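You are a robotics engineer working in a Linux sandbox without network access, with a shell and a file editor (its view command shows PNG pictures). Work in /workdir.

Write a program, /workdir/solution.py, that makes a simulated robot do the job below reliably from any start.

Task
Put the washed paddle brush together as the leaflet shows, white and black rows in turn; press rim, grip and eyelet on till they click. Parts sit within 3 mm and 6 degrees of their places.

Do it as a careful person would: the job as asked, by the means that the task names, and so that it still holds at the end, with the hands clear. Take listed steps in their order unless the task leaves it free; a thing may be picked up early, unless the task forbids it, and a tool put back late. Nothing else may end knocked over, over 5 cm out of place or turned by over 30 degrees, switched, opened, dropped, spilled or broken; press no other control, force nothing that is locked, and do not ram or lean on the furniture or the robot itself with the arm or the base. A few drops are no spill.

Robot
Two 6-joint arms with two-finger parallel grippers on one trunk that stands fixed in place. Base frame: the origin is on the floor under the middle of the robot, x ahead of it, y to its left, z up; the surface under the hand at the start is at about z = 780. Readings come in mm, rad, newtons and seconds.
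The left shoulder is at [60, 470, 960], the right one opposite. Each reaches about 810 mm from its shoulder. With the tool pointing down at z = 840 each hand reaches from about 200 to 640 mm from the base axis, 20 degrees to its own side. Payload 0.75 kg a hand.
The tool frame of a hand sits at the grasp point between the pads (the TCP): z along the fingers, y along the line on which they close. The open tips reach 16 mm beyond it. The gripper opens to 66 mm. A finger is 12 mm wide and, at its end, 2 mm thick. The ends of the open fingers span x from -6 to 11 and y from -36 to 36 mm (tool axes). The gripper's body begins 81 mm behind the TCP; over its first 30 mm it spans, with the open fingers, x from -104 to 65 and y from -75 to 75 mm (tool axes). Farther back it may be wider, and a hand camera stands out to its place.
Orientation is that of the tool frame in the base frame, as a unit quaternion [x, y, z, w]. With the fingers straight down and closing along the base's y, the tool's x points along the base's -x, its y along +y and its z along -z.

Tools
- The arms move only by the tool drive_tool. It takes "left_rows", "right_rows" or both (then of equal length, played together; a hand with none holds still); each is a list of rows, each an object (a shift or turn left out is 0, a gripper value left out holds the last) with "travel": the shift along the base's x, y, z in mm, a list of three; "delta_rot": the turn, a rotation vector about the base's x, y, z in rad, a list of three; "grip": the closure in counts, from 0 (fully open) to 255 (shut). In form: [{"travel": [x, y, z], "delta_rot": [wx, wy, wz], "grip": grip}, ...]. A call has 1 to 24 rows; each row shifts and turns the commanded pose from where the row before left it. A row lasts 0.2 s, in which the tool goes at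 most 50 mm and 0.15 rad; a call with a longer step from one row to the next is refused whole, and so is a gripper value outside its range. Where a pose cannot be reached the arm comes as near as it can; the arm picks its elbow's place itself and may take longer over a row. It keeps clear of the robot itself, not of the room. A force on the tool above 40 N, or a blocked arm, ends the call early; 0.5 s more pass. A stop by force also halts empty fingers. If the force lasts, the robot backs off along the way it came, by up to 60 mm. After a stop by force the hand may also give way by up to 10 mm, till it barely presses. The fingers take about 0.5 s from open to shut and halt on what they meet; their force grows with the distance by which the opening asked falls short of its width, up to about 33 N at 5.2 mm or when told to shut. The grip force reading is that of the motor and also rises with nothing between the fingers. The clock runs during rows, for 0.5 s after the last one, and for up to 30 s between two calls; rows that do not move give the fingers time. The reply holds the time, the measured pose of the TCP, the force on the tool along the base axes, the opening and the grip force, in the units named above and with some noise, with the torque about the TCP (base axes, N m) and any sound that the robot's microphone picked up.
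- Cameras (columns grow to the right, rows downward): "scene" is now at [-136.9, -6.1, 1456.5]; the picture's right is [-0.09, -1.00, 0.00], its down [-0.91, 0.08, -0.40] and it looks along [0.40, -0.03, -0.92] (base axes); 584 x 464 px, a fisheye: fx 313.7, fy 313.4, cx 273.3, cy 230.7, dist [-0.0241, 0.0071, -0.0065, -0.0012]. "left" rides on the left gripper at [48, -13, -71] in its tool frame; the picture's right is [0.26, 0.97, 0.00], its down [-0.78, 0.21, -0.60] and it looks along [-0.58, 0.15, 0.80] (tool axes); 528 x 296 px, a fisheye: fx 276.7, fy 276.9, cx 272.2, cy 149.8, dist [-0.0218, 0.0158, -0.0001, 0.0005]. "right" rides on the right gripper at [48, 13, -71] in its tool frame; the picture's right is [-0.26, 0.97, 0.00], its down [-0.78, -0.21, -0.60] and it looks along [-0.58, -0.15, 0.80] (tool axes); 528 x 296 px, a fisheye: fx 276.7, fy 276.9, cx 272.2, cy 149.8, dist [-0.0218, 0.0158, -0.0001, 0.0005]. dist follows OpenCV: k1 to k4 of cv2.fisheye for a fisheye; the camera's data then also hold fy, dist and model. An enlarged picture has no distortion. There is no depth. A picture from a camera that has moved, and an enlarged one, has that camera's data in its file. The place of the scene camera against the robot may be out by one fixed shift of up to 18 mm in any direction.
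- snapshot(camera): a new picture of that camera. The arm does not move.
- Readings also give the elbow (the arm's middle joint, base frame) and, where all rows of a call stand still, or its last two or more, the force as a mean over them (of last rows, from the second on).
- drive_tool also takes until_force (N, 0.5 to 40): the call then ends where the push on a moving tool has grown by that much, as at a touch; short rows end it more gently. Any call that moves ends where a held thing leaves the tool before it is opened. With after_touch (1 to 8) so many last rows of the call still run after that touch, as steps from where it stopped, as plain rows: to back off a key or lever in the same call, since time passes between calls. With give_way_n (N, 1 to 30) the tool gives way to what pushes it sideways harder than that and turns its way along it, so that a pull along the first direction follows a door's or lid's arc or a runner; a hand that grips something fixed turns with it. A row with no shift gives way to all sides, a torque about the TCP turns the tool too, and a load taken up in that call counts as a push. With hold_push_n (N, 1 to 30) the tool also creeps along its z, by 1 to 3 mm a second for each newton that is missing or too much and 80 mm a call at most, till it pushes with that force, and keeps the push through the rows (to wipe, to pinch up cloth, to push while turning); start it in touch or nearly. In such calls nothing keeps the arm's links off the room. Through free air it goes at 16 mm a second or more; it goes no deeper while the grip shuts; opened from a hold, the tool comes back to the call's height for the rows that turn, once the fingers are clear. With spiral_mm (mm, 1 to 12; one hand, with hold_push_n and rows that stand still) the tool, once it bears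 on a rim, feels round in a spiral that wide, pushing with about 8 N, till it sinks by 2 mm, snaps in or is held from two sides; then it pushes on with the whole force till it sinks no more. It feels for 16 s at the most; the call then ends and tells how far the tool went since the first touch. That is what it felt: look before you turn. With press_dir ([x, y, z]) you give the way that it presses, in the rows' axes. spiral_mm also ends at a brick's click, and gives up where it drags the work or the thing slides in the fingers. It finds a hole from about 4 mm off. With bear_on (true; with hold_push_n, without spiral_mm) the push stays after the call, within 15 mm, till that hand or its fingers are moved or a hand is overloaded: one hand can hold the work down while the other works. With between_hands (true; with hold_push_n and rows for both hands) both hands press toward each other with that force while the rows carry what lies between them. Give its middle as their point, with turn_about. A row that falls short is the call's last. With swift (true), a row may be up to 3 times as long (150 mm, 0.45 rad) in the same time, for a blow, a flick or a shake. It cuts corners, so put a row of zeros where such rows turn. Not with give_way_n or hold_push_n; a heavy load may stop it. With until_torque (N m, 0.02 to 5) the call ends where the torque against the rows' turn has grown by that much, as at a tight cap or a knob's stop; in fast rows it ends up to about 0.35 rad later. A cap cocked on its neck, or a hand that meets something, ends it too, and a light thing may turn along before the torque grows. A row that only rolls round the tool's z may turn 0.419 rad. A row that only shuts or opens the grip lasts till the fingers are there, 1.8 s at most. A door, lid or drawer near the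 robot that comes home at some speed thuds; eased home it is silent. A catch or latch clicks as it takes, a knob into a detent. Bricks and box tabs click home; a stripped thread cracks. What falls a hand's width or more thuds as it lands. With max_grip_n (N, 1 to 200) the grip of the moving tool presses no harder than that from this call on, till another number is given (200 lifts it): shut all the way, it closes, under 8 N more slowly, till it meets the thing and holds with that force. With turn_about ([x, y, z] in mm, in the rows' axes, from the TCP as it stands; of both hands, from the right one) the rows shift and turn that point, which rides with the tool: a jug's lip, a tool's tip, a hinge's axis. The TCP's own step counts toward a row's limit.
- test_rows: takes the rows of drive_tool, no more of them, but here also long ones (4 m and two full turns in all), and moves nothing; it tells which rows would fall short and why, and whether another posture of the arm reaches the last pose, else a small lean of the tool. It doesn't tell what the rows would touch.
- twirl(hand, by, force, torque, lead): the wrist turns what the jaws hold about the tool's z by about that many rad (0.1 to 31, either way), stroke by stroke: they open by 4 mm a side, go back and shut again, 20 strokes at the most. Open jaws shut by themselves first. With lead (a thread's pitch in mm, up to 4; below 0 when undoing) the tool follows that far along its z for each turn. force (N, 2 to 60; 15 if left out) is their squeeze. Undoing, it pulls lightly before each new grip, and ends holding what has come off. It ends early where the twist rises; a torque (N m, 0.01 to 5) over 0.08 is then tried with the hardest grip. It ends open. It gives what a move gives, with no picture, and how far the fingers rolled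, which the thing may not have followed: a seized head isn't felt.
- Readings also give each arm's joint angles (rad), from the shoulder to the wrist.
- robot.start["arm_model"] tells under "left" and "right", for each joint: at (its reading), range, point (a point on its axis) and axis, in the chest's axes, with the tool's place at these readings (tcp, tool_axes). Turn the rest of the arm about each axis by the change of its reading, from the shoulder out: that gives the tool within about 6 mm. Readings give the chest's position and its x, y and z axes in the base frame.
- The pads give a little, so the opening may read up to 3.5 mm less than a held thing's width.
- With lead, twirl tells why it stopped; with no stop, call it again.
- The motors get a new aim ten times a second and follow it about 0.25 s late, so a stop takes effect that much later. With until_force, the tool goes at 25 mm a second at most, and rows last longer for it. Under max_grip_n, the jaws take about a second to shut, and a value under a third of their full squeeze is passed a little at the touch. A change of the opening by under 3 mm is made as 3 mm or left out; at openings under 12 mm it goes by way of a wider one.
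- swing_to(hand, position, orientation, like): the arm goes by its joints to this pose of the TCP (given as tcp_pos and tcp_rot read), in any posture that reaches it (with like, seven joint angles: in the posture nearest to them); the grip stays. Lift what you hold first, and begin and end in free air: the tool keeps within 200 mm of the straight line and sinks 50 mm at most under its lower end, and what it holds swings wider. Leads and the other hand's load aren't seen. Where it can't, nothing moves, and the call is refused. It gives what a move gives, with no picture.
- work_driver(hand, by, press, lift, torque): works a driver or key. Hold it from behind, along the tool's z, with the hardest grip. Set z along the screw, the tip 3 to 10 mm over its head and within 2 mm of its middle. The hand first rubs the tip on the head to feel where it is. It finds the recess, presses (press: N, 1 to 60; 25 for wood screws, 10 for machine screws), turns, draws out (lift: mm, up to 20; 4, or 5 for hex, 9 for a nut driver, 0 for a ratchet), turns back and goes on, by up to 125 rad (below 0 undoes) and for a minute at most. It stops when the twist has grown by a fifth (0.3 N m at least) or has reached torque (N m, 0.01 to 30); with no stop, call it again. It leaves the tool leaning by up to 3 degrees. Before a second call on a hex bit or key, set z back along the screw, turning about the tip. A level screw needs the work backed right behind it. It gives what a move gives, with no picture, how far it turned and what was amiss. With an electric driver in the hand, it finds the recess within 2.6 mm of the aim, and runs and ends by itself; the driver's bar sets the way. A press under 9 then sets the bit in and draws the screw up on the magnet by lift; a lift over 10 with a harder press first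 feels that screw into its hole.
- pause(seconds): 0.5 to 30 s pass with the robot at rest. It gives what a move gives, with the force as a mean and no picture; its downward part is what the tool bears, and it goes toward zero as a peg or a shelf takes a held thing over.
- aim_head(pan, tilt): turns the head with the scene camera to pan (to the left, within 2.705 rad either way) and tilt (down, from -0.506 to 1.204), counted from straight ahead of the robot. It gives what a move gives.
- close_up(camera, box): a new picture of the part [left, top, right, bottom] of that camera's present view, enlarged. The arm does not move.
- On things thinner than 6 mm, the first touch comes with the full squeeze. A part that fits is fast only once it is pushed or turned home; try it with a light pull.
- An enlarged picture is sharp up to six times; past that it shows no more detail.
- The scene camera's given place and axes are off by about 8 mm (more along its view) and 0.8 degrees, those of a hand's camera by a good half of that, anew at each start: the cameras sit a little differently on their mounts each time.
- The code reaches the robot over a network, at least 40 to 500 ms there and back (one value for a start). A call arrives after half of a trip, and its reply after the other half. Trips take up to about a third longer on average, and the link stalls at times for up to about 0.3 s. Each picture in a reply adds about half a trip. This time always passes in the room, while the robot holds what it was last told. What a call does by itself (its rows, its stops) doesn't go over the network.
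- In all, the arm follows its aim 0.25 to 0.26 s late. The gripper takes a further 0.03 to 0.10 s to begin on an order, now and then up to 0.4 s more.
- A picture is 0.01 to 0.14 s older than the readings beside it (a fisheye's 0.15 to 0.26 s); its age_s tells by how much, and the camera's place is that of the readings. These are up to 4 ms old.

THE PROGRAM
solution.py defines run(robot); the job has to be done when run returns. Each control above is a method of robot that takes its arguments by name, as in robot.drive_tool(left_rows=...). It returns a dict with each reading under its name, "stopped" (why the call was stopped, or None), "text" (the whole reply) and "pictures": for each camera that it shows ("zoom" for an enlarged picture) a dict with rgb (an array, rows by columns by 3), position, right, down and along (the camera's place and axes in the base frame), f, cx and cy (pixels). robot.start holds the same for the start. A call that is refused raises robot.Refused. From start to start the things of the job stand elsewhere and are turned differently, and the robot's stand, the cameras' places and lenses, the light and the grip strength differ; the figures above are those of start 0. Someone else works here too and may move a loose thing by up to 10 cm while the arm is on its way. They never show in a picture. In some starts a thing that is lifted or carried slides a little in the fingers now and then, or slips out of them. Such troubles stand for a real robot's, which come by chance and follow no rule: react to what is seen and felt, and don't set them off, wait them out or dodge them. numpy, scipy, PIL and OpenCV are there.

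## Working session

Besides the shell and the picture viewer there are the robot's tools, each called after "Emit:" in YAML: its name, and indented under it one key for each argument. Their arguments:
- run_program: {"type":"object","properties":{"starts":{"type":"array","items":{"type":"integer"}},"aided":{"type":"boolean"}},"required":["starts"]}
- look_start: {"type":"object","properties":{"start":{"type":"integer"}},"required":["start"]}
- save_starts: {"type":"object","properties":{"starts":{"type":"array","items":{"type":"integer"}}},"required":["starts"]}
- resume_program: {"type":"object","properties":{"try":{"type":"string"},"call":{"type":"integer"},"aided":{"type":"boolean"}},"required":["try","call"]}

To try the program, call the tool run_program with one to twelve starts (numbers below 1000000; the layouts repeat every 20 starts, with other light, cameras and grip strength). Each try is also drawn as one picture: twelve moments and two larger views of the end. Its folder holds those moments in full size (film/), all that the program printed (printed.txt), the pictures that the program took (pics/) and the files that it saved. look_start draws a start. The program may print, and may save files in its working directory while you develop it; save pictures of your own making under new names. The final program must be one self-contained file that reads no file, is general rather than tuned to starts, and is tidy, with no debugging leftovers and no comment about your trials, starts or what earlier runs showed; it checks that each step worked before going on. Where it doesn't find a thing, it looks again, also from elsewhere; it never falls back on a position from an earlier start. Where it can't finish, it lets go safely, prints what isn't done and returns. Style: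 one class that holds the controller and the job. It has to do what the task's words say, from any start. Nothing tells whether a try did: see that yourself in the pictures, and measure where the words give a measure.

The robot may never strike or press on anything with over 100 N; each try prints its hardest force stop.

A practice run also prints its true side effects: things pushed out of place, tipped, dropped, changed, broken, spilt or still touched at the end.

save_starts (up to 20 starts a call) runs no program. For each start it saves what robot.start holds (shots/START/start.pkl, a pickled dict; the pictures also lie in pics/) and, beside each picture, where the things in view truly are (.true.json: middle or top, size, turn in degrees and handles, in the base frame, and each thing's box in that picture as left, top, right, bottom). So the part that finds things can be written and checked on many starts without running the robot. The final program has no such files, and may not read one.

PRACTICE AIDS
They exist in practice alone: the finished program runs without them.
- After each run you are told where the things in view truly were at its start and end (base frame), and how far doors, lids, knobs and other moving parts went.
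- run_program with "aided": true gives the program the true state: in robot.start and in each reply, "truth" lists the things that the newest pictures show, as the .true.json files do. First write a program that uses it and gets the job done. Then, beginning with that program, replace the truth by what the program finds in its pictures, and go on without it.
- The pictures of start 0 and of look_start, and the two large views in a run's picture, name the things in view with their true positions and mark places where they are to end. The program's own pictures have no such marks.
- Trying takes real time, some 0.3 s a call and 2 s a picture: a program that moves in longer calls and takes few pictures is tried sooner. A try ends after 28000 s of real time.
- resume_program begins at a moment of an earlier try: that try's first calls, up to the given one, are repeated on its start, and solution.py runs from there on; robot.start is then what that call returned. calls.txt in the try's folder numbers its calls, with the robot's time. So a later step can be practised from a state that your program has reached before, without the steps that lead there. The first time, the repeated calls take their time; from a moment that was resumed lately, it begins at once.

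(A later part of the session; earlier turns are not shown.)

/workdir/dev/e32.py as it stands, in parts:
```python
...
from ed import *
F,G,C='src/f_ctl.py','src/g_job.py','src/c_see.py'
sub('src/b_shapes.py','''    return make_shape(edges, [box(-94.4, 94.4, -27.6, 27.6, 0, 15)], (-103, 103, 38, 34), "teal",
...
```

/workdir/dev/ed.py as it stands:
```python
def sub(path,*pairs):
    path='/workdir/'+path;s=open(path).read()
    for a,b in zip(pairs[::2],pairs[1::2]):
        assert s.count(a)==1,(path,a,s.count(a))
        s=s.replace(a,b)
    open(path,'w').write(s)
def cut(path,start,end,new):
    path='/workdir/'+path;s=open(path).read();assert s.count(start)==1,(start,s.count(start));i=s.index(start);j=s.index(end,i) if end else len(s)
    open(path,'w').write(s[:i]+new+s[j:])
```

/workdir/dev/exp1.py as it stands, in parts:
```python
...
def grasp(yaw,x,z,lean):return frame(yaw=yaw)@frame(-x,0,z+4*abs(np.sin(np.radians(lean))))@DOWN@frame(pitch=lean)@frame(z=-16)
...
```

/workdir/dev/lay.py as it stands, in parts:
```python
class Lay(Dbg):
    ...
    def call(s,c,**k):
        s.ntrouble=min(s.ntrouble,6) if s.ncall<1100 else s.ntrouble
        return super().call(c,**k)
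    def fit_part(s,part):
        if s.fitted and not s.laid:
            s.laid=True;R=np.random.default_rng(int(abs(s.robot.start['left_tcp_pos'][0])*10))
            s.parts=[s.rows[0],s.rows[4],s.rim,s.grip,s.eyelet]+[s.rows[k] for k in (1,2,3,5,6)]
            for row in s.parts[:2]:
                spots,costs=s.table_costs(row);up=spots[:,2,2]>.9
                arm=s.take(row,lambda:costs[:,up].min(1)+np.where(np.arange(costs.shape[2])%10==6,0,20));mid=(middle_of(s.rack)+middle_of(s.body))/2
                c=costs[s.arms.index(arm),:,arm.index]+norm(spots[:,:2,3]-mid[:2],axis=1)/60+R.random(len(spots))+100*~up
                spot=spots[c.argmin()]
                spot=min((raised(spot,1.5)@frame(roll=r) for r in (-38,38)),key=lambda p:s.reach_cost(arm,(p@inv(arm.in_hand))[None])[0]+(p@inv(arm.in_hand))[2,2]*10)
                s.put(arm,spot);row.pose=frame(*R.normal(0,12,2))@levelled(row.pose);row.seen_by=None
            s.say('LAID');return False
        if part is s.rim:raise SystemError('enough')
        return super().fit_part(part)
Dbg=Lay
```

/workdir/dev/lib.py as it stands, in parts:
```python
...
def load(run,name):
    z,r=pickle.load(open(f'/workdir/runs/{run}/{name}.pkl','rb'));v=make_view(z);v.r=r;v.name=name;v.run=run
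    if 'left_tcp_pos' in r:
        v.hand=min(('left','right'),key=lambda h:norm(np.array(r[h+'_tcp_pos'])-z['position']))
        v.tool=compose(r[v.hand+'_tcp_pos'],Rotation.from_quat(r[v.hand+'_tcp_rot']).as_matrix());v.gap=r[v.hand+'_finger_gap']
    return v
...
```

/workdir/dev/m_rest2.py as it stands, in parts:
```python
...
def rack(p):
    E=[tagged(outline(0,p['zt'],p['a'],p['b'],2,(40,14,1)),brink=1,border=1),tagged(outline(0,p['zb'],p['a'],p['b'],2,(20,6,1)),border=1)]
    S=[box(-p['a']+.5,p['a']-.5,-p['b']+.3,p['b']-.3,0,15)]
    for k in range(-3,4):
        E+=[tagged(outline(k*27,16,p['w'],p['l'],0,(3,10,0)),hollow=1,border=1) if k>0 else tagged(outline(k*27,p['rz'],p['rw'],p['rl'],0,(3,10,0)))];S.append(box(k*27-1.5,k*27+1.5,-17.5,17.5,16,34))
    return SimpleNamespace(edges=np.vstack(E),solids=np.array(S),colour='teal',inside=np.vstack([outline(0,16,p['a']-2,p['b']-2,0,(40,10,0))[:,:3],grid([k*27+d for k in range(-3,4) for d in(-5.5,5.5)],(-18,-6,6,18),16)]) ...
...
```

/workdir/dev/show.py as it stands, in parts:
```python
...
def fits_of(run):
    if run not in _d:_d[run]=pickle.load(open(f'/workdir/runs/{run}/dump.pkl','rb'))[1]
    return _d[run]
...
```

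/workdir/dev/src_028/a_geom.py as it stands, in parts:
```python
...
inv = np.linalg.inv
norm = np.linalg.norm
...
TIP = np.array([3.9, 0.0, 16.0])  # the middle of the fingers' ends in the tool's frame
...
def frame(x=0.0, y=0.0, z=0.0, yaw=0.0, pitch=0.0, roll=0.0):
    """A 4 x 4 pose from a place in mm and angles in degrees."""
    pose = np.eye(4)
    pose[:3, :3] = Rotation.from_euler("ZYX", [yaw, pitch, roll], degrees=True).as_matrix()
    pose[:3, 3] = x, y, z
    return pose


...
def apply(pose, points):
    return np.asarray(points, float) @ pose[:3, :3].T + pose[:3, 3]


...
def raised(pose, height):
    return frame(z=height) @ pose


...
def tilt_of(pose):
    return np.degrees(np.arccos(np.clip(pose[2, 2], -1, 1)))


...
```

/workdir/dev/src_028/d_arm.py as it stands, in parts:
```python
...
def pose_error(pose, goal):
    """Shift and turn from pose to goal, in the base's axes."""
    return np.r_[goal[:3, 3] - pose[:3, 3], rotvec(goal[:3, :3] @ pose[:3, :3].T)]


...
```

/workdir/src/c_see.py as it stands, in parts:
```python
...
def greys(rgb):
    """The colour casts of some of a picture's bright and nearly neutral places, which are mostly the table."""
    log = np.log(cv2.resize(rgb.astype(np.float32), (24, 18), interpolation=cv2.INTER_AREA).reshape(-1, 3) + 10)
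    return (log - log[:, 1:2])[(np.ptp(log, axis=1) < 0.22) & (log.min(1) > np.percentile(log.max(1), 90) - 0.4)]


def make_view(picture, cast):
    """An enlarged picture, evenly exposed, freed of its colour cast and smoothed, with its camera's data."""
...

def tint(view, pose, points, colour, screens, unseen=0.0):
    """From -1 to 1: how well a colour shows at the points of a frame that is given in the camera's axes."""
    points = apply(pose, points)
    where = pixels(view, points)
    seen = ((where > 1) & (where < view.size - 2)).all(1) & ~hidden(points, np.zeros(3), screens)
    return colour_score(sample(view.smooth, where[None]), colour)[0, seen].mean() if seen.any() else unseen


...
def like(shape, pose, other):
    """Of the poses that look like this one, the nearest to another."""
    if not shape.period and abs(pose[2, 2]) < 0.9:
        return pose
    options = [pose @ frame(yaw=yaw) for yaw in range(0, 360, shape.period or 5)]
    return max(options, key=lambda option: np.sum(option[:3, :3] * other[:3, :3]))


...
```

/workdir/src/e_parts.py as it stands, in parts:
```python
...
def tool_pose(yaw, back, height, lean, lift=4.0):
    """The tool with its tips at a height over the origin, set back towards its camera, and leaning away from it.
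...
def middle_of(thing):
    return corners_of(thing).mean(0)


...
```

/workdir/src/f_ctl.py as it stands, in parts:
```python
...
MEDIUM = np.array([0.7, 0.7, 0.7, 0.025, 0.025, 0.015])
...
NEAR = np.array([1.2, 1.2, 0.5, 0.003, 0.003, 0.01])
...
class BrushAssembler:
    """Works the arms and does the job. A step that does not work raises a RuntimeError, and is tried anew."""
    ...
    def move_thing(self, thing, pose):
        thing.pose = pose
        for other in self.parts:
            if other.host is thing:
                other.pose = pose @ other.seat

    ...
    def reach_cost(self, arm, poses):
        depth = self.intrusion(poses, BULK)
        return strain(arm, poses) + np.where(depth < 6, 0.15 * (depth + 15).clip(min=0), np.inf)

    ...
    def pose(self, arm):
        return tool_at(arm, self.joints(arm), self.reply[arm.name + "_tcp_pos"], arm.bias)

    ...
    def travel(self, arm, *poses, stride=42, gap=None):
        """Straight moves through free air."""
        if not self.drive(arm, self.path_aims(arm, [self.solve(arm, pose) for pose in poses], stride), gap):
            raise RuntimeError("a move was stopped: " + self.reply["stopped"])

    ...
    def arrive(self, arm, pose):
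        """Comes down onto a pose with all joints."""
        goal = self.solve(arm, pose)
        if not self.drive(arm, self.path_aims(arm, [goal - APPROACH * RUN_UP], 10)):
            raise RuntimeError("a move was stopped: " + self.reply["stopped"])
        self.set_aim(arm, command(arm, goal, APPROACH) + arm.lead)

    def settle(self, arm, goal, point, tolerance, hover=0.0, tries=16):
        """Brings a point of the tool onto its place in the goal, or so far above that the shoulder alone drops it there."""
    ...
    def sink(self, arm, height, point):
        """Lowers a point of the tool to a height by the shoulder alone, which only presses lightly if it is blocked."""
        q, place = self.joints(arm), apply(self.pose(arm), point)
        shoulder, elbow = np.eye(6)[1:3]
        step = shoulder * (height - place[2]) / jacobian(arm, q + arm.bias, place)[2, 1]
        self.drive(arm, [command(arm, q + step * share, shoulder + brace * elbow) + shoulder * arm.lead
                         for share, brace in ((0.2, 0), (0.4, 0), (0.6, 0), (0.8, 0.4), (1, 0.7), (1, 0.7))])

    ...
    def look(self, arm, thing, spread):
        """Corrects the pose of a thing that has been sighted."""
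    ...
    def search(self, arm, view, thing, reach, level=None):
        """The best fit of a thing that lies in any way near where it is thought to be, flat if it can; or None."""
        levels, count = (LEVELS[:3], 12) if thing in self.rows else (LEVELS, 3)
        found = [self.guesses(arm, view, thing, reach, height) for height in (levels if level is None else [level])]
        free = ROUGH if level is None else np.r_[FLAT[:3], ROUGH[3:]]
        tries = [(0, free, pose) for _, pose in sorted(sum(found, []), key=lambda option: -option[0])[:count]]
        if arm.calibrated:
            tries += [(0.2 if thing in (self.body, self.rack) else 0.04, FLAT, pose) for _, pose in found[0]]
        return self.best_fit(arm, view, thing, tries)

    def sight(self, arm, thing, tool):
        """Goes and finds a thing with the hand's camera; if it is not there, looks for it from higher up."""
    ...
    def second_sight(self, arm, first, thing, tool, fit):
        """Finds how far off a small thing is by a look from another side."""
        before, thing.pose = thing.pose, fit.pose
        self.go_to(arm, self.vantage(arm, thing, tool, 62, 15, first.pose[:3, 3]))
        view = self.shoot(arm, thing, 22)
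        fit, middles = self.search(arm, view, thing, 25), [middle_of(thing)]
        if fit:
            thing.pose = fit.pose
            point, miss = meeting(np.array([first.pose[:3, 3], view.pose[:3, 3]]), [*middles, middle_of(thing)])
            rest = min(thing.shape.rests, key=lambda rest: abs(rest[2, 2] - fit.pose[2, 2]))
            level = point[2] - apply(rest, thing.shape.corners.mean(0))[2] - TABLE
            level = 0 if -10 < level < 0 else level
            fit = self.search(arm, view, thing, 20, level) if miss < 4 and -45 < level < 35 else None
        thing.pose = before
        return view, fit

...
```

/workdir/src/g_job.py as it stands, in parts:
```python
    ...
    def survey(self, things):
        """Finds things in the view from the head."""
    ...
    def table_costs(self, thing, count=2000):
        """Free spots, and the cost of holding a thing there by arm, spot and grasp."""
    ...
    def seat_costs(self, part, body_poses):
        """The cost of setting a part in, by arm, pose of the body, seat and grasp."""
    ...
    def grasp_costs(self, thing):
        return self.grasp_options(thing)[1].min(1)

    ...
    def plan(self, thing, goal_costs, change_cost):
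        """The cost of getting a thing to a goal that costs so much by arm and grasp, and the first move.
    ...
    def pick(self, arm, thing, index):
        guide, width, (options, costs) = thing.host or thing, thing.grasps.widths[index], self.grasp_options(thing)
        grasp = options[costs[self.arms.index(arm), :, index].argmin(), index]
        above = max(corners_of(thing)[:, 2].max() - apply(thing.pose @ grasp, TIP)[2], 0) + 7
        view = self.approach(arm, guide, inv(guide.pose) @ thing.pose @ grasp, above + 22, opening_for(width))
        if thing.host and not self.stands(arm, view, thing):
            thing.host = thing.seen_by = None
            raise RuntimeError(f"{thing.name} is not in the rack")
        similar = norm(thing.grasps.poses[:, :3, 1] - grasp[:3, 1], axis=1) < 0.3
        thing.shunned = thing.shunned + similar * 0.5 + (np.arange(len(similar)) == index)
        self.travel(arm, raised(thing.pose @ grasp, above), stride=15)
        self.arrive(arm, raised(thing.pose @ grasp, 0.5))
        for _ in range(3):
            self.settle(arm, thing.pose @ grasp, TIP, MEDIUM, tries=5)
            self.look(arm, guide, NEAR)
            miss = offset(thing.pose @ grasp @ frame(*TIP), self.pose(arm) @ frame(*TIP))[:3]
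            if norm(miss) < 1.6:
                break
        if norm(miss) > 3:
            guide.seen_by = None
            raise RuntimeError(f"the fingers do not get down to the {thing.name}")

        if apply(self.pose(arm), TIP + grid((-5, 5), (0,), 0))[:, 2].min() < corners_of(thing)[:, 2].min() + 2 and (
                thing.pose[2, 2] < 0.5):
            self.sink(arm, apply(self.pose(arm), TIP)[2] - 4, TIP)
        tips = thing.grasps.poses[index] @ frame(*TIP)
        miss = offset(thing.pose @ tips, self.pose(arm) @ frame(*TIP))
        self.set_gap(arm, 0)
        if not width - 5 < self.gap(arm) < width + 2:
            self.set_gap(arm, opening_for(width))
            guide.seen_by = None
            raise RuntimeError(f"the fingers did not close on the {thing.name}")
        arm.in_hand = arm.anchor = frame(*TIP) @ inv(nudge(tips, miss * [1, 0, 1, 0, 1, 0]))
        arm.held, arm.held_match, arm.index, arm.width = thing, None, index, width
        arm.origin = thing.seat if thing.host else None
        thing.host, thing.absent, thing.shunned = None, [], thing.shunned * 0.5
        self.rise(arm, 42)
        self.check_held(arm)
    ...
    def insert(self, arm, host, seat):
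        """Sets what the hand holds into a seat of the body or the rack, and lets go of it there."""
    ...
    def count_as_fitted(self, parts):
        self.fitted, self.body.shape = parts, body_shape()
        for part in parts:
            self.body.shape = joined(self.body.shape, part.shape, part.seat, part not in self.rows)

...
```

```bash
cd /workdir; for s in 8 7; do echo "== $s"; awk '/LAID/{f=1} f' runs/030_start$s/log.txt | grep -v " fit " | head -24 | cut -c1-130; done; echo == 14; awk '/LAID/{f=1} f' runs/030_start14/log.txt | grep -v " fit \|settle" | head -70 | cut -c1-110
```

```text
== 8
577 LAID
585  flat (456 215 783 y134 t90)
585 SPOT None 2s
598  flat (456 215 783 y134 t90)
598 SPOT None 3s
618  flat (456 215 783 y134 t90)
618 SPOT None 2s
638  flat (456 215 783 y134 t90)
638 SPOT None 3s
649  flat (457 215 783 y134 t90)
649 SPOT None 2s
662  flat (457 215 783 y134 t90)
662 SPOT None 2s
674  flat (456 215 783 y134 t90)
674 SPOT None 2s
686  flat (456 215 783 y134 t90)
686 SPOT None 3s
706  flat (456 215 783 y134 t90)
706 SPOT None 2s
718  flat (457 216 782 y134 t90)
718 SPOT None 2s
730  flat (457 216 783 y134 t90)
730 SPOT None 2s
== 7
482 LAID
503  flat (426 116 783 y135 t90)
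503 SPOT None 3s
516  flat (426 117 782 y135 t90)
516 SPOT None 3s
535  flat (425 117 783 y136 t90)
535 SPOT None 3s
549  flat (424 115 780 y136 t0)
549 PICK left row 1 (424 115 780 y136 t0) grasp 7 lean 25 stretch 502 call 277
569  flat (426 116 783 y135 t90)
569 TROUBLE a pose is out of reach call 284
577 SPOT None 4s
585  flat (426 116 782 y135 t90)
585 SPOT None 3s
598  flat (426 117 782 y135 t90)
598 SPOT None 4s
619  flat (424 115 780 y136 t0)
619 PICK left row 1 (424 115 780 y136 t0) grasp 7 lean 25 stretch 501 call 295
639  flat (426 116 782 y135 t90)
639 TROUBLE a pose is out of reach call 302
646 SPOT None 4s
655  flat (426 117 782 y135 t90)
655 SPOT None 6s
668  flat (426 117 782 y135 t90)
== 14
555 LAID
565  flat None
574  second (417 14 780 y90 t0)
574 PICK right row 1 (417 14 780 y90 t0) grasp 7 lean 25 stretch 531 call 329
597  flat None
606  second None
627  flat None
638  second None
638 TROUBLE the row 1 was not found call 348
650 SURVEY ['row 1(380 29 780 y178 t0)'] call 359
685  flat None
695  second None
719  flat None
735  second None
735 TROUBLE the row 1 was not found call 375
749 SURVEY ['row 1(606 197 782 y-176 t90)'] call 387
802  flat None
810  second None
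848  flat None
864  second None
864 TROUBLE the row 1 was not found call 410
879 SURVEY ['row 1(606 197 782 y-176 t90)'] call 422
917  flat None
927  second None
949 TROUBLE the row 1 was not found call 434
962 SURVEY ['row 1(606 197 782 y-176 t90)'] call 445
1000  flat None
1010  second None
1031 TROUBLE the row 1 was not found call 457
1042 SURVEY ['row 1(606 197 782 y-176 t90)'] call 468
1077  flat None
1084  second None
1108  flat None
1117  second None
1117 TROUBLE the row 1 was not found call 483
1131 SURVEY ['row 1(606 197 782 y-176 t90)'] call 494
1169  flat None
1178  second None
1200 TROUBLE the row 1 was not found call 506
1212 SURVEY ['row 1(380 29 780 y178 t0)'] call 517
1265  flat None
1274  second (383 36 782 y177 t90)
1274 PICK right row 1 (381 41 782 y177 t90) grasp 19 lean 45 stretch 451 call 527
1348  sunk pick 3.9 9.8
1354  held 33.0 [-0.   0.8  0.3 -3.6 -0.1  0.1]
1354 INSERT row 1 (440 25 780 y90 t0) stretch 468 call 589
1389  sunk insert [-0.8 -1.2  1.4  0.1 -0.1  0.1] 6.4
1390  contact [-0.6 -0.2  0.8 -0.9  0.1  0. ] out 0.9 T(450 -38 799 y90)
1397  seat row 1 True [-0.3 -0.2  0.3 -0.4 -0.1 -0.1] out 0.3 T(450 -38 799 y90)
1421  flat (443 138 783 y135 t90)
1421 SPOT None 9s
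1439  flat (443 138 782 y135 t90)
1439 SPOT None 9s
1458  flat (443 138 782 y135 t90)
1458 SPOT None 10s
1476  flat (443 138 782 y135 t90)
1476 SPOT None 9s
1494  flat (442 138 782 y135 t90)
1494 SPOT None 9s
1513  flat (443 138 782 y135 t90)
1513 SPOT None 9s
1532  flat (443 138 782 y135 t90)
1532 SPOT None 9s
1550  flat (443 138 782 y135 t90)
1550 SPOT None 7s
1574  flat (441 136 780 y134 t0)
1574 PICK left row 2 (441 136 780 y134 t0) grasp 7 lean 25 stretch 530 call 657
1604 TROUBLE the fingers did not close on the row 2 call 674
1616  flat (444 139 783 y135 t90)
1616 SPOT None 9s
```

```bash
cd /workdir; awk '/LAID/{f=1} f' runs/030_start38/log.txt | grep -v " fit " | head -62 | cut -c1-110
```

```text
571 LAID
588  flat (441 298 783 y-1 t90)
588 PICK left row 1 (441 298 783 y-1 t90) grasp 19 lean 45 stretch 393 call 320
609  flat (442 325 783 y-1 t90)
609 TROUBLE the row 1 has moved call 327
617 PICK left row 1 (442 325 783 y-1 t90) grasp 25 lean 5 stretch 415 call 328
629  flat (442 298 782 y179 t90)
629 TROUBLE the row 1 has moved call 335
638 PICK left row 1 (442 298 782 y179 t90) grasp 20 lean -45 stretch 395 call 336
652  flat (441 299 782 y178 t90)
685    settle 5 [-1.8 -1.7 -0.  -1.1 -0.2 -0.1]
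702    settle 5 [-1.9 -0.9 -0.4 -1.5 -0.6 -0.1]
709    settle 2 [-0.1  0.3 -0.3 -1.  -0.6  0.6]
712  sunk pick 3.7 8.8
718  held 32.6 [-0.1  1.2 -0.5  4.3 -0.1  0.8]
718 INSERT row 1 (523 486 780 y45 t0) stretch 346 call 395
742    settle 3 [-2.5  1.5 -5.6  0.2  0.9 -0.3]
753    settle 3 [-1.8  0.6 -5.1 -0.1  0.4 -0.2]
755  sunk insert [ 1.5  0.5  0.3  0.1 -0.8 -0.1] 4.8
756  contact [ 0.8 -0.   0.2  0.6 -0.8 -0.2] out 0.5 T(505 456 799 y44)
763  seat row 1 True [ 0.3 -0.1  0.5 -0.8  0.3 -0.4] out 0.6 T(505 456 799 y44)
768  flat (383 312 783 y105 t90)
768 PICK left row 2 (383 312 783 y105 t90) grasp 19 lean 45 stretch 262 call 434
803    settle 5 [-2.2 -1.1 -2.8 -0.2 -1.1 -1.4]
820    settle 5 [-1.3 -0.1 -2.8 -0.1 -0.1 -0.9]
838    settle 5 [-2.   0.5 -3.1 -0.7 -0.6 -0.7]
838 TROUBLE the fingers do not get down to the row 2 call 490
847  flat (383 312 782 y105 t90)
847 PICK left row 2 (383 312 782 y105 t90) grasp 19 lean 45 stretch 262 call 496
878    settle 5 [-2.4 -2.4 -3.1 -0.3 -1.  -1.5]
894    settle 5 [-1.4  0.3 -2.7 -0.1  0.4 -0.6]
912    settle 5 [-1.4  0.6 -3.  -0.8 -0.  -1. ]
912 TROUBLE the fingers do not get down to the row 2 call 551
921  flat (384 312 782 y104 t90)
921 PICK left row 2 (384 312 782 y104 t90) grasp 19 lean 45 stretch 259 call 557
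953    settle 5 [-1.6  0.5 -2.5 -0.1 -0.  -0.5]
970    settle 5 [-2.9  0.9 -3.2 -0.6 -0.6 -1.1]
987    settle 5 [-1.5 -0.9 -2.7 -0.6 -0.6 -0.9]
987 TROUBLE the fingers do not get down to the row 2 call 612
997  flat (384 312 782 y104 t90)
997 PICK left row 2 (384 312 782 y104 t90) grasp 19 lean 45 stretch 261 call 618
1029    settle 5 [-1.4 -0.5 -3.1 -0.2 -0.6 -1. ]
1046    settle 5 [-2.5  0.9 -2.8  0.2  0.  -0.6]
1063    settle 5 [-1.7 -0.7 -3.  -0.6  0.2 -0.9]
1063 TROUBLE the fingers do not get down to the row 2 call 673
1072  flat (384 312 782 y104 t90)
1072 PICK left row 2 (384 312 782 y104 t90) grasp 19 lean 45 stretch 259 call 679
1104    settle 5 [-1.1 -0.1 -2.9 -0.3 -0.1 -0.6]
1121    settle 5 [-1.7  0.5 -2.7 -0.3 -0.3 -1. ]
1138    settle 5 [-0.6  1.7 -2.9 -0.2 -0.6 -0.8]
1138 TROUBLE the fingers do not get down to the row 2 call 734
1147  flat (383 312 782 y105 t90)
1147 PICK left row 2 (383 312 782 y105 t90) grasp 19 lean 45 stretch 262 call 740
1178    settle 5 [-1.6  0.1 -3.  -0.1 -0.2 -0.8]
1195    settle 5 [-1.8 -1.9 -2.9 -0.3 -0.1 -0.9]
1212    settle 5 [-1.3 -1.2 -3.  -0.2 -0.7 -0.8]
1212 TROUBLE the fingers do not get down to the row 2 call 795
1222  flat (383 311 782 y104 t90)
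1222 PICK left row 2 (383 311 782 y104 t90) grasp 19 lean 45 stretch 261 call 801
1254    settle 5 [-1.6 -1.1 -3.  -0.1 -0.1 -1.2]
1271    settle 5 [-2.6  0.9 -3.  -0.2 -1.1 -1. ]
1288    settle 5 [-2.7  1.2 -2.6  0.5 -0.   0.2]
```

```bash
cd /workdir; ls shots | tr '\n' ' '; sed -n 76,125p src/d_arm.py; cat > dev/off.py <<'EOF'
import sys,re;sys.path.insert(0,'/workdir/dev')
from show import *
src=''.join(open(f).read() for f in sorted(glob.glob('/workdir/src/[e-y]_*.py')));exec(compile(src,'job','exec'))
def overview_of(run,k=1):
    im=cv2.imread(f'/workdir/runs/{run}/over{k}.png')[...,::-1];f,c,pose,truth=pickle.load(open(f'/workdir/runs/{run}/over{k}.pkl','rb'))
    return make_view(dict(rgb=im,f=f,cx=c[0],cy=c[1],position=pose[:3,3],right=pose[:3,0],down=pose[:3,1],along=pose[:3,2]),np.median(greys(im),0))
def job(run,upto):
    st=int(run.split('start')[1])%20
    b=BrushAssembler(SimpleNamespace(start=pickle.load(open(f'/workdir/shots/{st}/start.pkl','rb')),Refused=KeyError))
    b.overview=lambda:overview_of(run);b.survey([b.board,b.rack,b.body,b.cushion,b.rim,b.grip,b.eyelet])
    for a in b.arms:a.calibrated=True
    for t in (b.body,b.rack):
        d=[f for f in fits_of(run) if f['name']==t.name and f['time']<=upto and f['match']>.7][-1];t.pose=d['cam']@d['pose'];t.surveyed=False
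    for row,x in zip(b.rows,(-81,-54,-27,0,27,54,81)):row.host,row.seat=b.rack,frame(x,0,11,90)
    b.move_thing(b.rack,b.rack.pose);b.cushion.seat=b.cushion.seats[0];b.count_as_fitted([b.parts.pop(0)])
    return b
def fitpose(run,name,t):
    d=max([f for f in fits_of(run) if f['name']==name and abs(f['time']-t)<1][-4:],key=lambda f:f['match']);return d['cam']@d['pose']
EOF
cat > dev/t32.py <<'EOF'
from off import *
np.set_printoptions(precision=1)
for run,k,t in (('030_start8',0,585),('030_start7',0,503),('030_start14',4,1421)):
    b=job(run,t);row=b.rows[k];row.host=None;row.pose=fitpose(run,row.name,t);print(run,row.pose[:3,3],tilt_of(row.pose))
    g=b.seat_costs(row,b.body.pose[None])[:,0].min(1);tk=b.grasp_costs(row);sp,there=b.table_costs(row);up=sp[:,2,2]>.9
    for n,a in (('goal',g),('take',tk),('up',there[:,up].min(1)),('ly',there[:,~up].min(1))):print(n,[{i:round(float(c),1) for i,c in enumerate(x) if c<99 and (i>=20 and n!='ly' or i%10 in(5,) or i%10 in (0,9) and i>=20)} for x in a])
    print(b.plan(row,g,0)[0])
EOF
cd dev; python3 t32.py
```

```text
0 1 10 11 12 13 14 15 16 17 18 19 2 3 4 5 6 7 8 9 
    below = np.cos(fore) * (cos * tool_z[0] + sin * tool_z[1]) - np.sin(fore) * tool_z[2]
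    q = np.stack([-swivel, upper - arm.crank, fore - upper + arm.crank,
                  np.arctan2(sin * tool_z[0] - cos * tool_z[1], below), np.arccos(along(tool_z).clip(-1, 1)),
                  np.arctan2(-along(tool_y), -along(tool_x))], -1)
    free = ((q > arm.limits[:, 0] + 0.03) & (q < arm.limits[:, 1] - 0.03)).all(-1)
    return q, stretch, free & (span == stretch) & (q[..., 4] > 0.2) & (np.abs(q[..., 3]) < 1.5)


def inverse(arm, pose):
    q, _, free = postures(arm, pose)
    return q if free else None


def strain(arm, poses):
    """The cost of working at poses: it grows towards the arm's limits, and is infinite close to them."""
    q, stretch, free = postures(arm, poses)
    margin = np.minimum(q - arm.limits[:, 0], arm.limits[:, 1] - q).min(-1)
    cost = (np.maximum(stretch - 500, 0) / 55) ** 3 * 0.6 + 8 * np.maximum(0.35 - margin, 0)
    return np.where(free & (stretch < 592) & (margin > 0.12), cost, np.inf)


def pose_error(pose, goal):
    """Shift and turn from pose to goal, in the base's axes."""
    return np.r_[goal[:3, 3] - pose[:3, 3], rotvec(goal[:3, :3] @ pose[:3, :3].T)]


def command(arm, q, heading):
    """What to ask of the joints so that they get to q against their friction, or stay there for heading 0."""
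    origins = chain(arm, q)[1]
    load = np.hypot(*(origins[3] - origins[0])[:2]) / 400
    sag = np.array([0, -1.5 - 14.5 * load, -6.5, 0, -1, 0])
    friction = np.array([3.5, 4.5 + 9.2 * load, 7, 4, 5, 3.5])
    return q + (sag + heading * friction) * 1e-3


def straight_path(arm, start, end, stride, dodge):
    """Joint angles that take the tool along a line, turning it about the vertical the way that the wrist can.

    For the poses on the way, dodge tells how far they have to keep back.
    """
    first, last = forward(arm, start), forward(arm, end)
    between, shift = last[:3, :3] @ first[:3, :3].T, last[:3, 3] - first[:3, 3]
    yaw = end[5] - start[5] - end[0] + start[0]
    yaw += wrap(np.arctan2(between[1, 0] - between[0, 1], between[0, 0] + between[1, 1]) - yaw, 2 * np.pi)
    swing = rotvec(spin(2, -yaw) @ between)
    count = int(np.ceil(max(norm(shift) / stride, np.hypot(norm(swing), yaw) / 0.135, 1e-6)))
    shares = np.r_[0, np.arange(0.5, count) / count, 1] if count > 1 else np.arange(2.0)
    poses = np.array([compose(first[:3, 3] + share * shift, spin(2, share * yaw) @ turn(share * swing) @ first[:3, :3])
                      for share in shares])
030_start8 [456.3 215.  782.6] 90.01191879914568
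goal [{5: 0.3, 15: 0.3, 20: 6.1, 38: 3.5, 39: 3.2}, {20: 7.0, 38: 5.1, 39: 4.2}]
take [{}, {}]
up [{5: 0.1, 15: 0.1, 38: 9.4, 39: 3.4}, {5: 0.2, 15: 0.2, 38: 9.5, 39: 3.4}]
ly [{20: 7.8, 25: 2.2, 30: 7.8, 35: 2.2}, {20: 7.9, 25: 2.4, 30: 7.9, 35: 2.3}]
inf
030_start7 [425.6 116.  782.6] 90.01468720653016
goal [{20: 6.1, 39: 3.2}, {5: 1.0, 15: 1.0, 20: 6.1, 38: 4.4, 39: 3.2}]
take [{}, {}]
up [{5: 0.1, 15: 0.1, 38: 9.4, 39: 3.4}, {5: 0.1, 15: 0.1, 38: 9.4, 39: 3.4}]
ly [{20: 7.8, 25: 2.2, 30: 7.8, 35: 2.2}, {20: 7.9, 25: 2.2, 30: 7.9, 35: 2.2}]
inf
030_start14 [442.7 138.1 782.7] 89.98398445726045
goal [{5: 3.4, 15: 3.4, 20: 6.1, 38: 3.5, 39: 3.2}, {20: 23.1, 38: 3.5, 39: 3.2}]
take [{}, {}]
up [{5: 0.1, 15: 0.1, 38: 9.4, 39: 3.4}, {5: 0.1, 15: 0.1, 38: 9.5, 39: 3.4}]
ly [{20: 7.8, 25: 2.2, 30: 7.8, 35: 2.2}, {20: 7.9, 25: 2.2, 30: 7.9, 35: 2.2}]
inf
```

```bash
cd /workdir; awk '$1>=560 && $1<=700' runs/030_start14/log.txt | grep " fit " | awk '$6>0.44 || $7>0.44 && $6 !~ /\./' | awk '{print $1,$3,$4,$5,$6,$7,$8,$9,$(NF-4)}' | awk '$6>0.46' | head -50 | tr '\n' ';'; grep -n "PUT row" runs/030_start14/log.txt
```

```text
565 116 best_ row 1 0.63 0.83 0.4 z791.7;565 117 best_ row 1 0.68 0.85 1.0 z785.4;565 118 best_ row 1 0.48 0.82 0.9 z794.0;565 119 best_ row 1 0.62 0.82 0.5 z791.1;565 120 best_ row 1 0.51 0.87 1.0 z790.3;565 124 best_ row 1 0.53 0.71 1.0 z801.1;565 126 best_ row 1 0.51 0.78 1.0 z783.7;565 128 best_ row 1 0.52 0.84 1.0 z783.2;574 132 best_ row 1 0.47 0.80 -1.0 z796.8;574 133 best_ row 1 0.53 0.76 -0.6 z808.0;574 135 best_ row 1 0.65 0.81 1.0 z783.3;574 137 best_ row 1 0.55 0.77 0.9 z791.2;574 139 best_ row 1 0.49 0.76 1.0 z795.8;574 142 best_ row 1 0.57 0.78 1.0 z778.9;574 155 best_ row 1 0.51 0.50 0.0 z780.2;597 158 best_ row 1 0.62 0.74 0.5 z791.8;597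 159 best_ row 1 0.63 0.74 0.5 z789.2;597 160 best_ row 1 0.55 0.74 0.6 z791.0;597 163 best_ row 1 0.50 0.80 0.4 z776.5;597 164 best_ row 1 0.61 0.72 1.0 z784.8;597 165 best_ row 1 0.64 0.65 -0.1 z800.2;597 166 best_ row 1 0.55 0.72 1.0 z788.2;597 167 best_ row 1 0.56 0.65 -0.1 z795.6;597 168 best_ row 1 0.55 0.67 -0.2 z786.2;606 175 best_ row 1 0.47 0.74 -0.1 z809.5;614 190 best_ row 1 0.76 0.86 1.0 z796.8;614 191 best_ row 1 0.80 0.88 1.0 z790.3;614 194 best_ row 1 0.73 0.74 1.0 z789.5;614 195 best_ row 1 0.71 0.73 1.0 z794.2;614 198 best_ row 1 0.65 0.79 0.7 z801.0;614 199 best_ row 1 0.65 0.73 1.0 z786.4;614 200 best_ row 1 0.51 0.69 0.3 z781.5;614 201 best_ row 1 0.52 0.79 0.1 z780.7;614 204 best_ row 1 0.48 0.67 0.0 z780.1;614 205 best_ row 1 0.50 0.74 -0.1 z780.0;627 206 best_ row 1 0.64 0.85 1.0 z785.9;627 207 best_ row 1 0.67 0.86 1.0 z783.6;627 209 best_ row 1 0.53 0.78 1.0 z778.9;627 210 best_ row 1 0.57 0.86 1.0 z782.7;627 212 best_ row 1 0.58 0.78 0.6 z795.9;627 214 best_ row 1 0.53 0.78 -0.5 z789.6;627 215 best_ row 1 0.54 0.85 0.1 z769.1;627 217 best_ row 1 0.54 0.57 -1.0 z787.8;627 219 best_ row 1 0.47 0.84 0.1 z782.2;627 221 best_ row 1 0.47 0.29 0.0 z780.5;638 222 best_ row 1 0.54 0.65 0.3 z791.5;638 223 best_ row 1 0.52 0.73 0.4 z793.4;638 224 best_ row 1 0.50 0.77 0.8 z783.3;638 226 best_ row 1 0.51 0.78 0.8 z781.7;638 229 best_ row 1 0.47 0.70 -1.0 z795.9;134:482 PUT row 1 (348 -8 782 y165 t38)
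154:539 PUT row 2 (444 136 782 y135 t38)
```

```bash
cd /workdir; python3 dev/show.py 4 0.6 30_14 117 128 135 159 191 207 210 223
```

```text
(no output)
```

View /workdir/v/a.png

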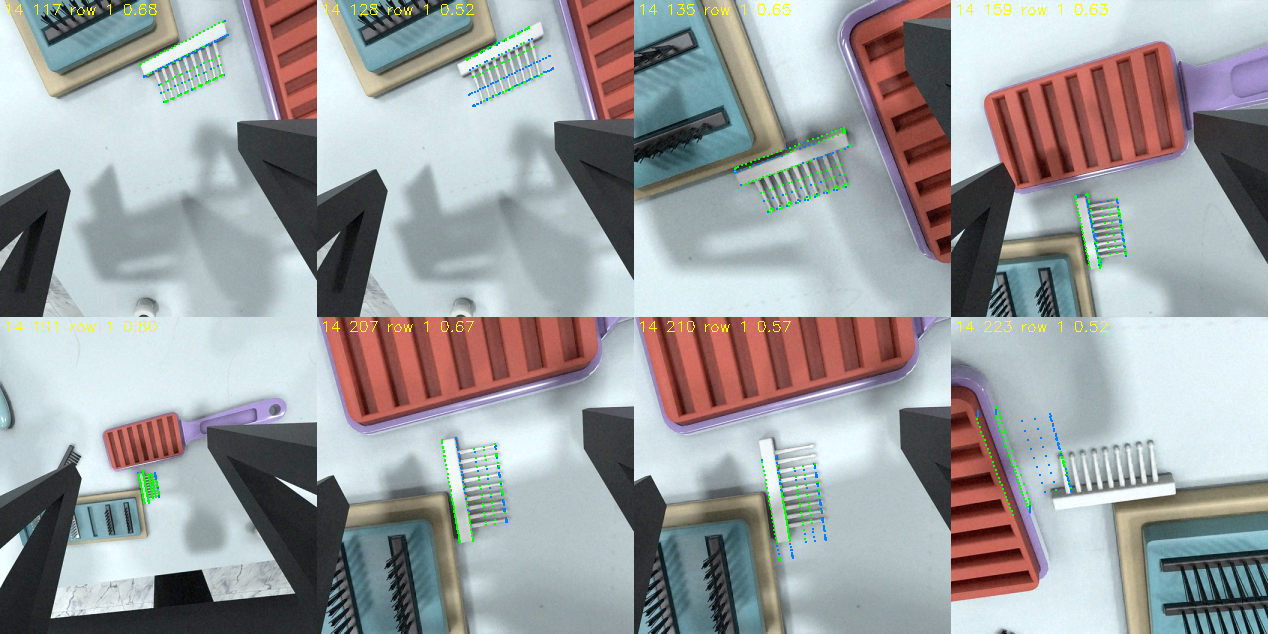

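```bash
cd /workdir; cat > dev/e33.py <<'EOF'
import sys;sys.path.insert(0,'/workdir/dev')
from ed import *
F,G,C='src/f_ctl.py','src/g_job.py','src/c_see.py'
sub(C,'    if not shape.period and abs(pose[2, 2]) < 0.9:\n','    if abs(pose[2, 2]) < (0.5 if shape.period else 0.9):\n')
sub(C,'colour, screens, unseen=0.0):','colour, screens, unseen=-0.5):')
sub(F,'''key=lambda option: -option[0])[:count]]
''','''key=lambda option: -option[0])[:count]]
        tries.append((0, free, thing.pose))
''','''            level = 0 if -10 < level < 0 else level
''','''            if -10 < level < 0:
                point[2], level = point[2] - level, 0
            thing.pose = frame(*point - middle_of(thing)) @ thing.pose
''')
cut(G,'        similar = norm(thing.grasps','        tips = thing.grasps.poses[index]','''        similar = norm(thing.grasps.poses[:, :3, 1] - grasp[:3, 1], axis=1) < 0.3
        growth = 1 + 0.4 * similar + 1.1 * (np.arange(len(similar)) == index)
        thing.shunned = np.minimum((thing.shunned + 1) * growth - 1, 20)

        # The fingers feel for the ground under a row that lies on its side.
        hover = 3.5 if thing in self.rows and tilt_of(thing.pose) > 60 else 0
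        self.travel(arm, raised(thing.pose @ grasp, above), stride=15)
        self.arrive(arm, raised(thing.pose @ grasp, hover + 0.5))
        for _ in range(3):
            self.settle(arm, raised(thing.pose @ grasp, hover), TIP, MEDIUM * [1, 1, 1 + hover, 1, 1, 1], tries=5)
            self.look(arm, guide, NEAR)
            miss = pose_error(raised(thing.pose @ grasp, hover) @ frame(*TIP), self.pose(arm) @ frame(*TIP))
            miss = norm(miss[:3] / [1, 1, 1 + hover])
            if miss < 1.6:
                break
        if miss > 3:
            guide.seen_by = None
            raise RuntimeError(f"the fingers do not get down to the {thing.name}")
        if hover:
            self.sink(arm, apply(thing.pose @ grasp, TIP)[2] - 4, TIP)

''')
sub('dev/lay.py',"                spot=spots[c.argmin()]\n","""                spot=spots[c.argmin()]
                if row is s.rows[0]:
                    seat=arm.origin
                    if R.random()<.5:spot=s.rack.pose@frame(seat[0,3]*.97,3,16,90+R.normal(0,8))
                    else:s.sight(arm,s.body,s.body.pose@tool_pose(0,0,0,10));spot=s.body.pose@frame(-15,0,14,90+R.choice([-25,25]))
                    spot=min((spot,spot@frame(yaw=180)),key=lambda p:s.reach_cost(arm,(p@inv(arm.in_hand))[None])[0])
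""","s.parts=[s.rows[0],s.rows[4],","s.parts=[s.rows[0],s.rows[4],","for row in s.parts[:2]:","for row in s.parts[1::-1]:","s.ncall<1100","s.ncall<800")
EOF
python3 dev/e33.py; ./build.sh dev/debug.py dev/lay.py; grep -n "def lightness" -A3 src/g_job.py; cd dev; python3 - <<'EOF'
import pickle,numpy as np
for st in range(20):
    s=pickle.load(open(f'/workdir/shots/{st}/start.pkl','rb'));print(st,s['left_tcp_pos'][0],end='; ')
EOF
```

```text
312:        def lightness(x):
313-            pose = inv(view.pose) @ self.rack.pose @ frame(x, 0, 11, 90)
314-            return np.subtract(*(tint(view, pose, self.rows[0].shape.inside, one, screens) for one in ("light", "dark")))
315-
0 288.7; 1 340.9; 2 285.4; 3 396.7; 4 277.8; 5 280.0; 6 408.9; 7 285.3; 8 276.0; 9 319.9; 10 301.7; 11 270.8; 12 262.9; 13 319.9; 14 345.3; 15 345.3; 16 369.9; 17 332.6; 18 340.9; 19 337.1; 
```

Emit:
run_program:
  starts: [8,14,3,7]
  aided: true

```text
start 8: the program ran to its end; ended at 1583 s after 648 calls; force stops 0; side effects: none; picture: runs/031_start8/film.png
truly, at the start (base frame, mm): paddle brush body middle [439.0, -63.0, 785.0], turned -89.0 degrees; pin row middle [373.0, 268.0, 803.0], turned -102.0 degrees; bristle row middle [350.0, 162.0, 802.0], turned -102.0 degrees; pin row middle [367.0, 242.0, 803.0], turned -102.0 degrees; bristle row middle [345.0, 136.0, 802.0], turned -102.0 degrees; pin row middle [361.0, 215.0, 803.0], turned -102.0 degrees; bristle row middle [339.0, 110.0, 802.0], turned -102.0 degrees; pin row middle [356.0, 189.0, 803.0], turned -102.0 degrees; slotted cushion middle [366.0, -112.0, 789.0], turned -48.0 degrees; brush rim middle [418.0, -285.0, 793.0], turned -90.0 degrees; handle grip middle [546.0, -49.0, 786.0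], turned 177.0 degrees; hanging eyelet middle [578.0, -91.0, 788.0], turned -17.0 degrees; drying rack middle [356.0, 189.0, 788.0], turned -102.0 degrees; brush parts board middle [430.0, -285.0, 787.0], turned -90.0 degrees; brush leaflet middle [706.0, -66.0, 913.0], turned -88.0 degrees
truly, at the end (base frame, mm): paddle brush body middle [445.0, 23.0, 785.0], turned 89.0 degrees; pin row middle [381.0, 285.0, 787.0], turned 78.0 degrees; bristle row middle [374.0, 59.0, 782.0], turned 95.0 degrees; pin row middle [377.0, 231.0, 803.0], turned -103.0 degrees; bristle row middle [352.0, 126.0, 802.0], turned -103.0 degrees; pin row middle [371.0, 205.0, 803.0], turned -103.0 degrees; bristle row middle [346.0, 100.0, 802.0], turned -103.0 degrees; pin row middle [364.0, 179.0, 803.0], turned -103.0 degrees; slotted cushion middle [446.0, 83.0, 789.0], turned 89.0 degrees; brush rim middle [418.0, -285.0, 793.0], turned -90.0 degrees; handle grip middle [546.0, -49.0, 786.0], turned 177.0 degrees; brush parts board middle [430.0, -285.0, 787.0], turned -90.0 degrees; tail comb middle [295.0, -670.0, 759.0], turned -82.0 degrees; drying rack middle [364.0, 179.0, 788.0], turned -103.0 degrees; sideboard top drawer middle [442.0, 352.0, 640.0], slid to 0.0 (shut 0.0, open 400.0); hairbrush middle [613.0, 386.0, 796.0], turned 9.0 degrees
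truly, parts that move: sideboard top drawer slides from 0 (shut) to 400 (open) mm: 0 at the start, 0 to 0 on the way, 0 at the end; sideboard right door turns from 0 (shut) to 88 (open) degrees: 0 at the start, 0 to 0 on the way, 0 at the end
269 s: the body has moved
742 s: the row 1 is not where it was
831 s: the row 1 was not found
939 s: the row 1 was not found
1055 s: the row 1 has moved
1082 s: the row 1 has moved
1142 s: the row 1 was not found
1223 s: the row 1 was not found
1340 s: the row 1 was not found
1424 s: the row 1 was not found
1480 s: the row 1 was not found
1569 s: the row 1 was not found
Giving up: the row 1 was not found. Not fitted: row 1, row 2, rim, grip, eyelet, row 3, row 5, row 7, row 4, row 6.
settle 3.9

start 14: the program ran to its end; ended at 1416 s after 806 calls; force stops 1, the hardest at 40 N; side effects: none; picture: runs/031_start14/film.png
truly, at the start (base frame, mm): paddle brush body middle [453.0, -102.0, 785.0], turned -89.0 degrees; pin row middle [364.0, 211.0, 803.0], turned -95.0 degrees; bristle row middle [355.0, 103.0, 802.0], turned -95.0 degrees; pin row middle [362.0, 184.0, 803.0], turned -95.0 degrees; bristle row middle [353.0, 76.0, 802.0], turned -95.0 degrees; pin row middle [360.0, 157.0, 803.0], turned -95.0 degrees; bristle row middle [351.0, 49.0, 802.0], turned -95.0 degrees; pin row middle [357.0, 130.0, 803.0], turned -95.0 degrees; slotted cushion middle [449.0, -236.0, 793.0], turned -162.0 degrees; brush rim middle [417.0, -342.0, 793.0], turned -89.0 degrees; handle grip middle [516.0, -318.0, 794.0], turned -156.0 degrees; hanging eyelet middle [299.0, -131.0, 788.0], turned 34.0 degrees; drying rack middle [357.0, 130.0, 788.0], turned -95.0 degrees; brush parts board middle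 [429.0, -342.0, 787.0], turned -89.0 degrees; hairbrush middle [624.0, 190.0, 796.0], turned 1.0 degrees; hair clump middle [696.0, 192.0, 814.0]
truly, at the end (base frame, mm): paddle brush body middle [436.0, -54.0, 785.0], turned 95.0 degrees; pin row middle [434.0, -34.0, 800.0], turned -85.0 degrees; bristle row middle [433.0, -19.0, 798.0], turned 95.0 degrees; pin row middle [361.0, 184.0, 803.0], turned -95.0 degrees; bristle row middle [352.0, 77.0, 802.0], turned -95.0 degrees; pin row middle [359.0, 157.0, 803.0], turned -95.0 degrees; bristle row middle [349.0, 50.0, 802.0], turned -95.0 degrees; pin row middle [356.0, 130.0, 803.0], turned -95.0 degrees; slotted cushion middle [431.0, 7.0, 789.0], turned -85.0 degrees; brush rim middle [417.0, -342.0, 793.0], turned -89.0 degrees; handle grip middle [516.0, -318.0, 794.0], turned -156.0 degrees; hanging eyelet middle [299.0, -131.0, 788.0], turned 34.0 degrees; drying rack middle [356.0, 130.0, 788.0], turned -95.0 degrees; hairbrush middle [624.0, 190.0, 796.0], turned 1.0 degrees; sideboard top drawer middle [442.0, 303.0, 640.0], slid to 0.0 (shut 0.0, open 400.0); hair clump middle [696.0, 192.0, 814.0]
truly, parts that move: sideboard top drawer slides from 0 (shut) to 400 (open) mm: 0 at the start, 0 to 0 on the way, 0 at the end; sideboard right door turns from 0 (shut) to 88 (open) degrees: 0 at the start, 0 to 0 on the way, 0 at the end
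342 s: a move was stopped: stopped in row 6 (right hand): the held thing left the tool; the commanded pose is now the measured one
716 s: a pose is out of reach
979 s: a pose is out of reach
1028 s: a pose is out of reach
1124 s: the body is not where it was
1309 s: the row 7 was not found
1416 s: the row 5 was not found
 in call
    if s.ncall>1500 or s.ntrouble>6:raise SystemError('cut off')
                                    ^^^^^^^^^^^^^^^^^^^^^^^^^^^^
SystemError: cut off

start 3: the program ran to its end; ended at 1715 s after 710 calls; force stops 0; side effects: none; picture: runs/031_start3/film.png
truly, at the start (base frame, mm): paddle brush body middle [405.0, 46.0, 785.0], turned -103.0 degrees; pin row middle [335.0, 377.0, 803.0], turned -91.0 degrees; bristle row middle [332.0, 269.0, 802.0], turned -91.0 degrees; pin row middle [334.0, 350.0, 803.0], turned -91.0 degrees; bristle row middle [331.0, 242.0, 802.0], turned -91.0 degrees; pin row middle [333.0, 323.0, 803.0], turned -91.0 degrees; bristle row middle [331.0, 215.0, 802.0], turned -91.0 degrees; pin row middle [333.0, 296.0, 803.0], turned -91.0 degrees; slotted cushion middle [307.0, -20.0, 785.0], turned 73.0 degrees; brush rim middle [368.0, -185.0, 793.0], turned -90.0 degrees; handle grip middle [228.0, -252.0, 786.0], turned -34.0 degrees; hanging eyelet middle [283.0, -113.0, 796.0], turned -145.0 degrees; drying rack middle [333.0, 296.0, 788.0], turned -91.0 degrees; hairbrush middle [574.0, 340.0, 796.0], turned 1.0 degrees; hair clump middle [646.0, 342.0, 814.0]; hairbrush middle [563.0, 486.0, 796.0], turned 9.0 degrees
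truly, at the end (base frame, mm): paddle brush body middle [408.0, 37.0, 785.0], turned -108.0 degrees; pin row middle [401.0, 16.0, 799.0], turned -109.0 degrees; bristle row middle [397.0, 4.0, 798.0], turned 72.0 degrees; pin row middle [334.0, 350.0, 803.0], turned -91.0 degrees; bristle row middle [333.0, 242.0, 802.0], turned -91.0 degrees; pin row middle [334.0, 323.0, 803.0], turned -91.0 degrees; bristle row middle [331.0, 215.0, 802.0], turned -92.0 degrees; pin row middle [334.0, 296.0, 803.0], turned -91.0 degrees; slotted cushion middle [389.0, -21.0, 789.0], turned 72.0 degrees; brush rim middle [450.0, -193.0, 793.0], turned -107.0 degrees; handle grip middle [228.0, -252.0, 786.0], turned -34.0 degrees; hanging eyelet middle [283.0, -113.0, 796.0], turned -145.0 degrees; drying rack middle [333.0, 296.0, 788.0], turned -91.0 degrees; tail comb middle [245.0, -570.0, 759.0], turned -82.0 degrees; brush parts board middle [380.0, -185.0, 787.0], turned -90.0 degrees; hairbrush middle [563.0, 486.0, 796.0], turned 9.0 degrees
457 s: the fingers did not close on the row 1
752 s: the row 7 was not found
837 s: the row 5 was not found
938 s: the row 5 was not found
1010 s: the row 5 was not found
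1095 s: the row 5 was not found
1184 s: the row 5 was not found
1273 s: the row 5 was not found
1356 s: the row 5 was not found
1439 s: the row 5 was not found
1528 s: the row 5 was not found
1616 s: the row 5 was not found
1704 s: the row 5 was not found
Giving up: the row 5 was not found. Not fitted: row 5, row 7, rim, grip, eyelet, row 3, row 5, row 7, row 4, row 6.
settle 1.9

start 7: the program did not end by itself; ended at 1373 s after 671 calls; force stops 2, the hardest at 40 N; side effects: none; picture: runs/031_start7/film.png
truly, at the start (base frame, mm): paddle brush body middle [438.0, -124.0, 785.0], turned -105.0 degrees; pin row middle [308.0, 219.0, 803.0], turned -91.0 degrees; bristle row middle [305.0, 111.0, 802.0], turned -91.0 degrees; pin row middle [307.0, 192.0, 803.0], turned -91.0 degrees; bristle row middle [305.0, 84.0, 802.0], turned -91.0 degrees; pin row middle [307.0, 165.0, 803.0], turned -91.0 degrees; bristle row middle [304.0, 57.0, 802.0], turned -91.0 degrees; pin row middle [306.0, 138.0, 803.0], turned -91.0 degrees; slotted cushion middle [472.0, -170.0, 789.0], turned -101.0 degrees; brush rim middle [369.0, -348.0, 793.0], turned -94.0 degrees; handle grip middle [272.0, -197.0, 786.0], turned 153.0 degrees; hanging eyelet middle [410.0, -246.0, 788.0], turned 11.0 degrees; brush parts board middle [381.0, -349.0, 787.0], turned -94.0 degrees; drying rack middle [306.0, 138.0, 788.0], turned -91.0 degrees; brush leaflet middle [642.0, -110.0, 913.0], turned -84.0 degrees; hairbrush middle [574.0, 190.0, 796.0], turned 1.0 degrees
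truly, at the end (base frame, mm): paddle brush body middle [409.0, -49.0, 785.0], turned 93.0 degrees; pin row middle [407.0, -27.0, 799.0], turned -87.0 degrees; bristle row middle [407.0, -14.0, 798.0], turned 92.0 degrees; pin row middle [307.0, 179.0, 799.0], turned -91.0 degrees; bristle row middle [282.0, -39.0, 790.0], turned -103.0 degrees; pin row middle [308.0, 166.0, 803.0], turned -91.0 degrees; bristle row middle [306.0, 58.0, 802.0], turned -91.0 degrees; pin row middle [412.0, 139.0, 791.0], turned 180.0 degrees; slotted cushion middle [405.0, 12.0, 789.0], turned 93.0 degrees; brush rim middle [369.0, -348.0, 793.0], turned -94.0 degrees; handle grip middle [272.0, -197.0, 786.0], turned 153.0 degrees; hanging eyelet middle [410.0, -246.0, 788.0], turned 11.0 degrees; brush parts board middle [381.0, -349.0, 787.0], turned -94.0 degrees; tail comb middle [245.0, -720.0, 759.0], turned -82.0 degrees; drying rack middle [308.0, 139.0, 788.0], turned -91.0 degrees; hairbrush middle [575.0, 349.0, 796.0], turned 28.0 degrees
1108 s: the row 5 was not found
1196 s: the row 5 was not found
1300 s: a move was stopped: stopped in row 12 (left hand): the force on the tool passed its limit at 40 N (the readings are from after the stop); the commanded pose is now the measured one
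1337 s: a move was stopped: stopped in row 19 (left hand): the force on the tool passed its limit at 40 N (the readings are from after the stop); the commanded pose is now the measured one
1356 s: the row 5 was not found
```

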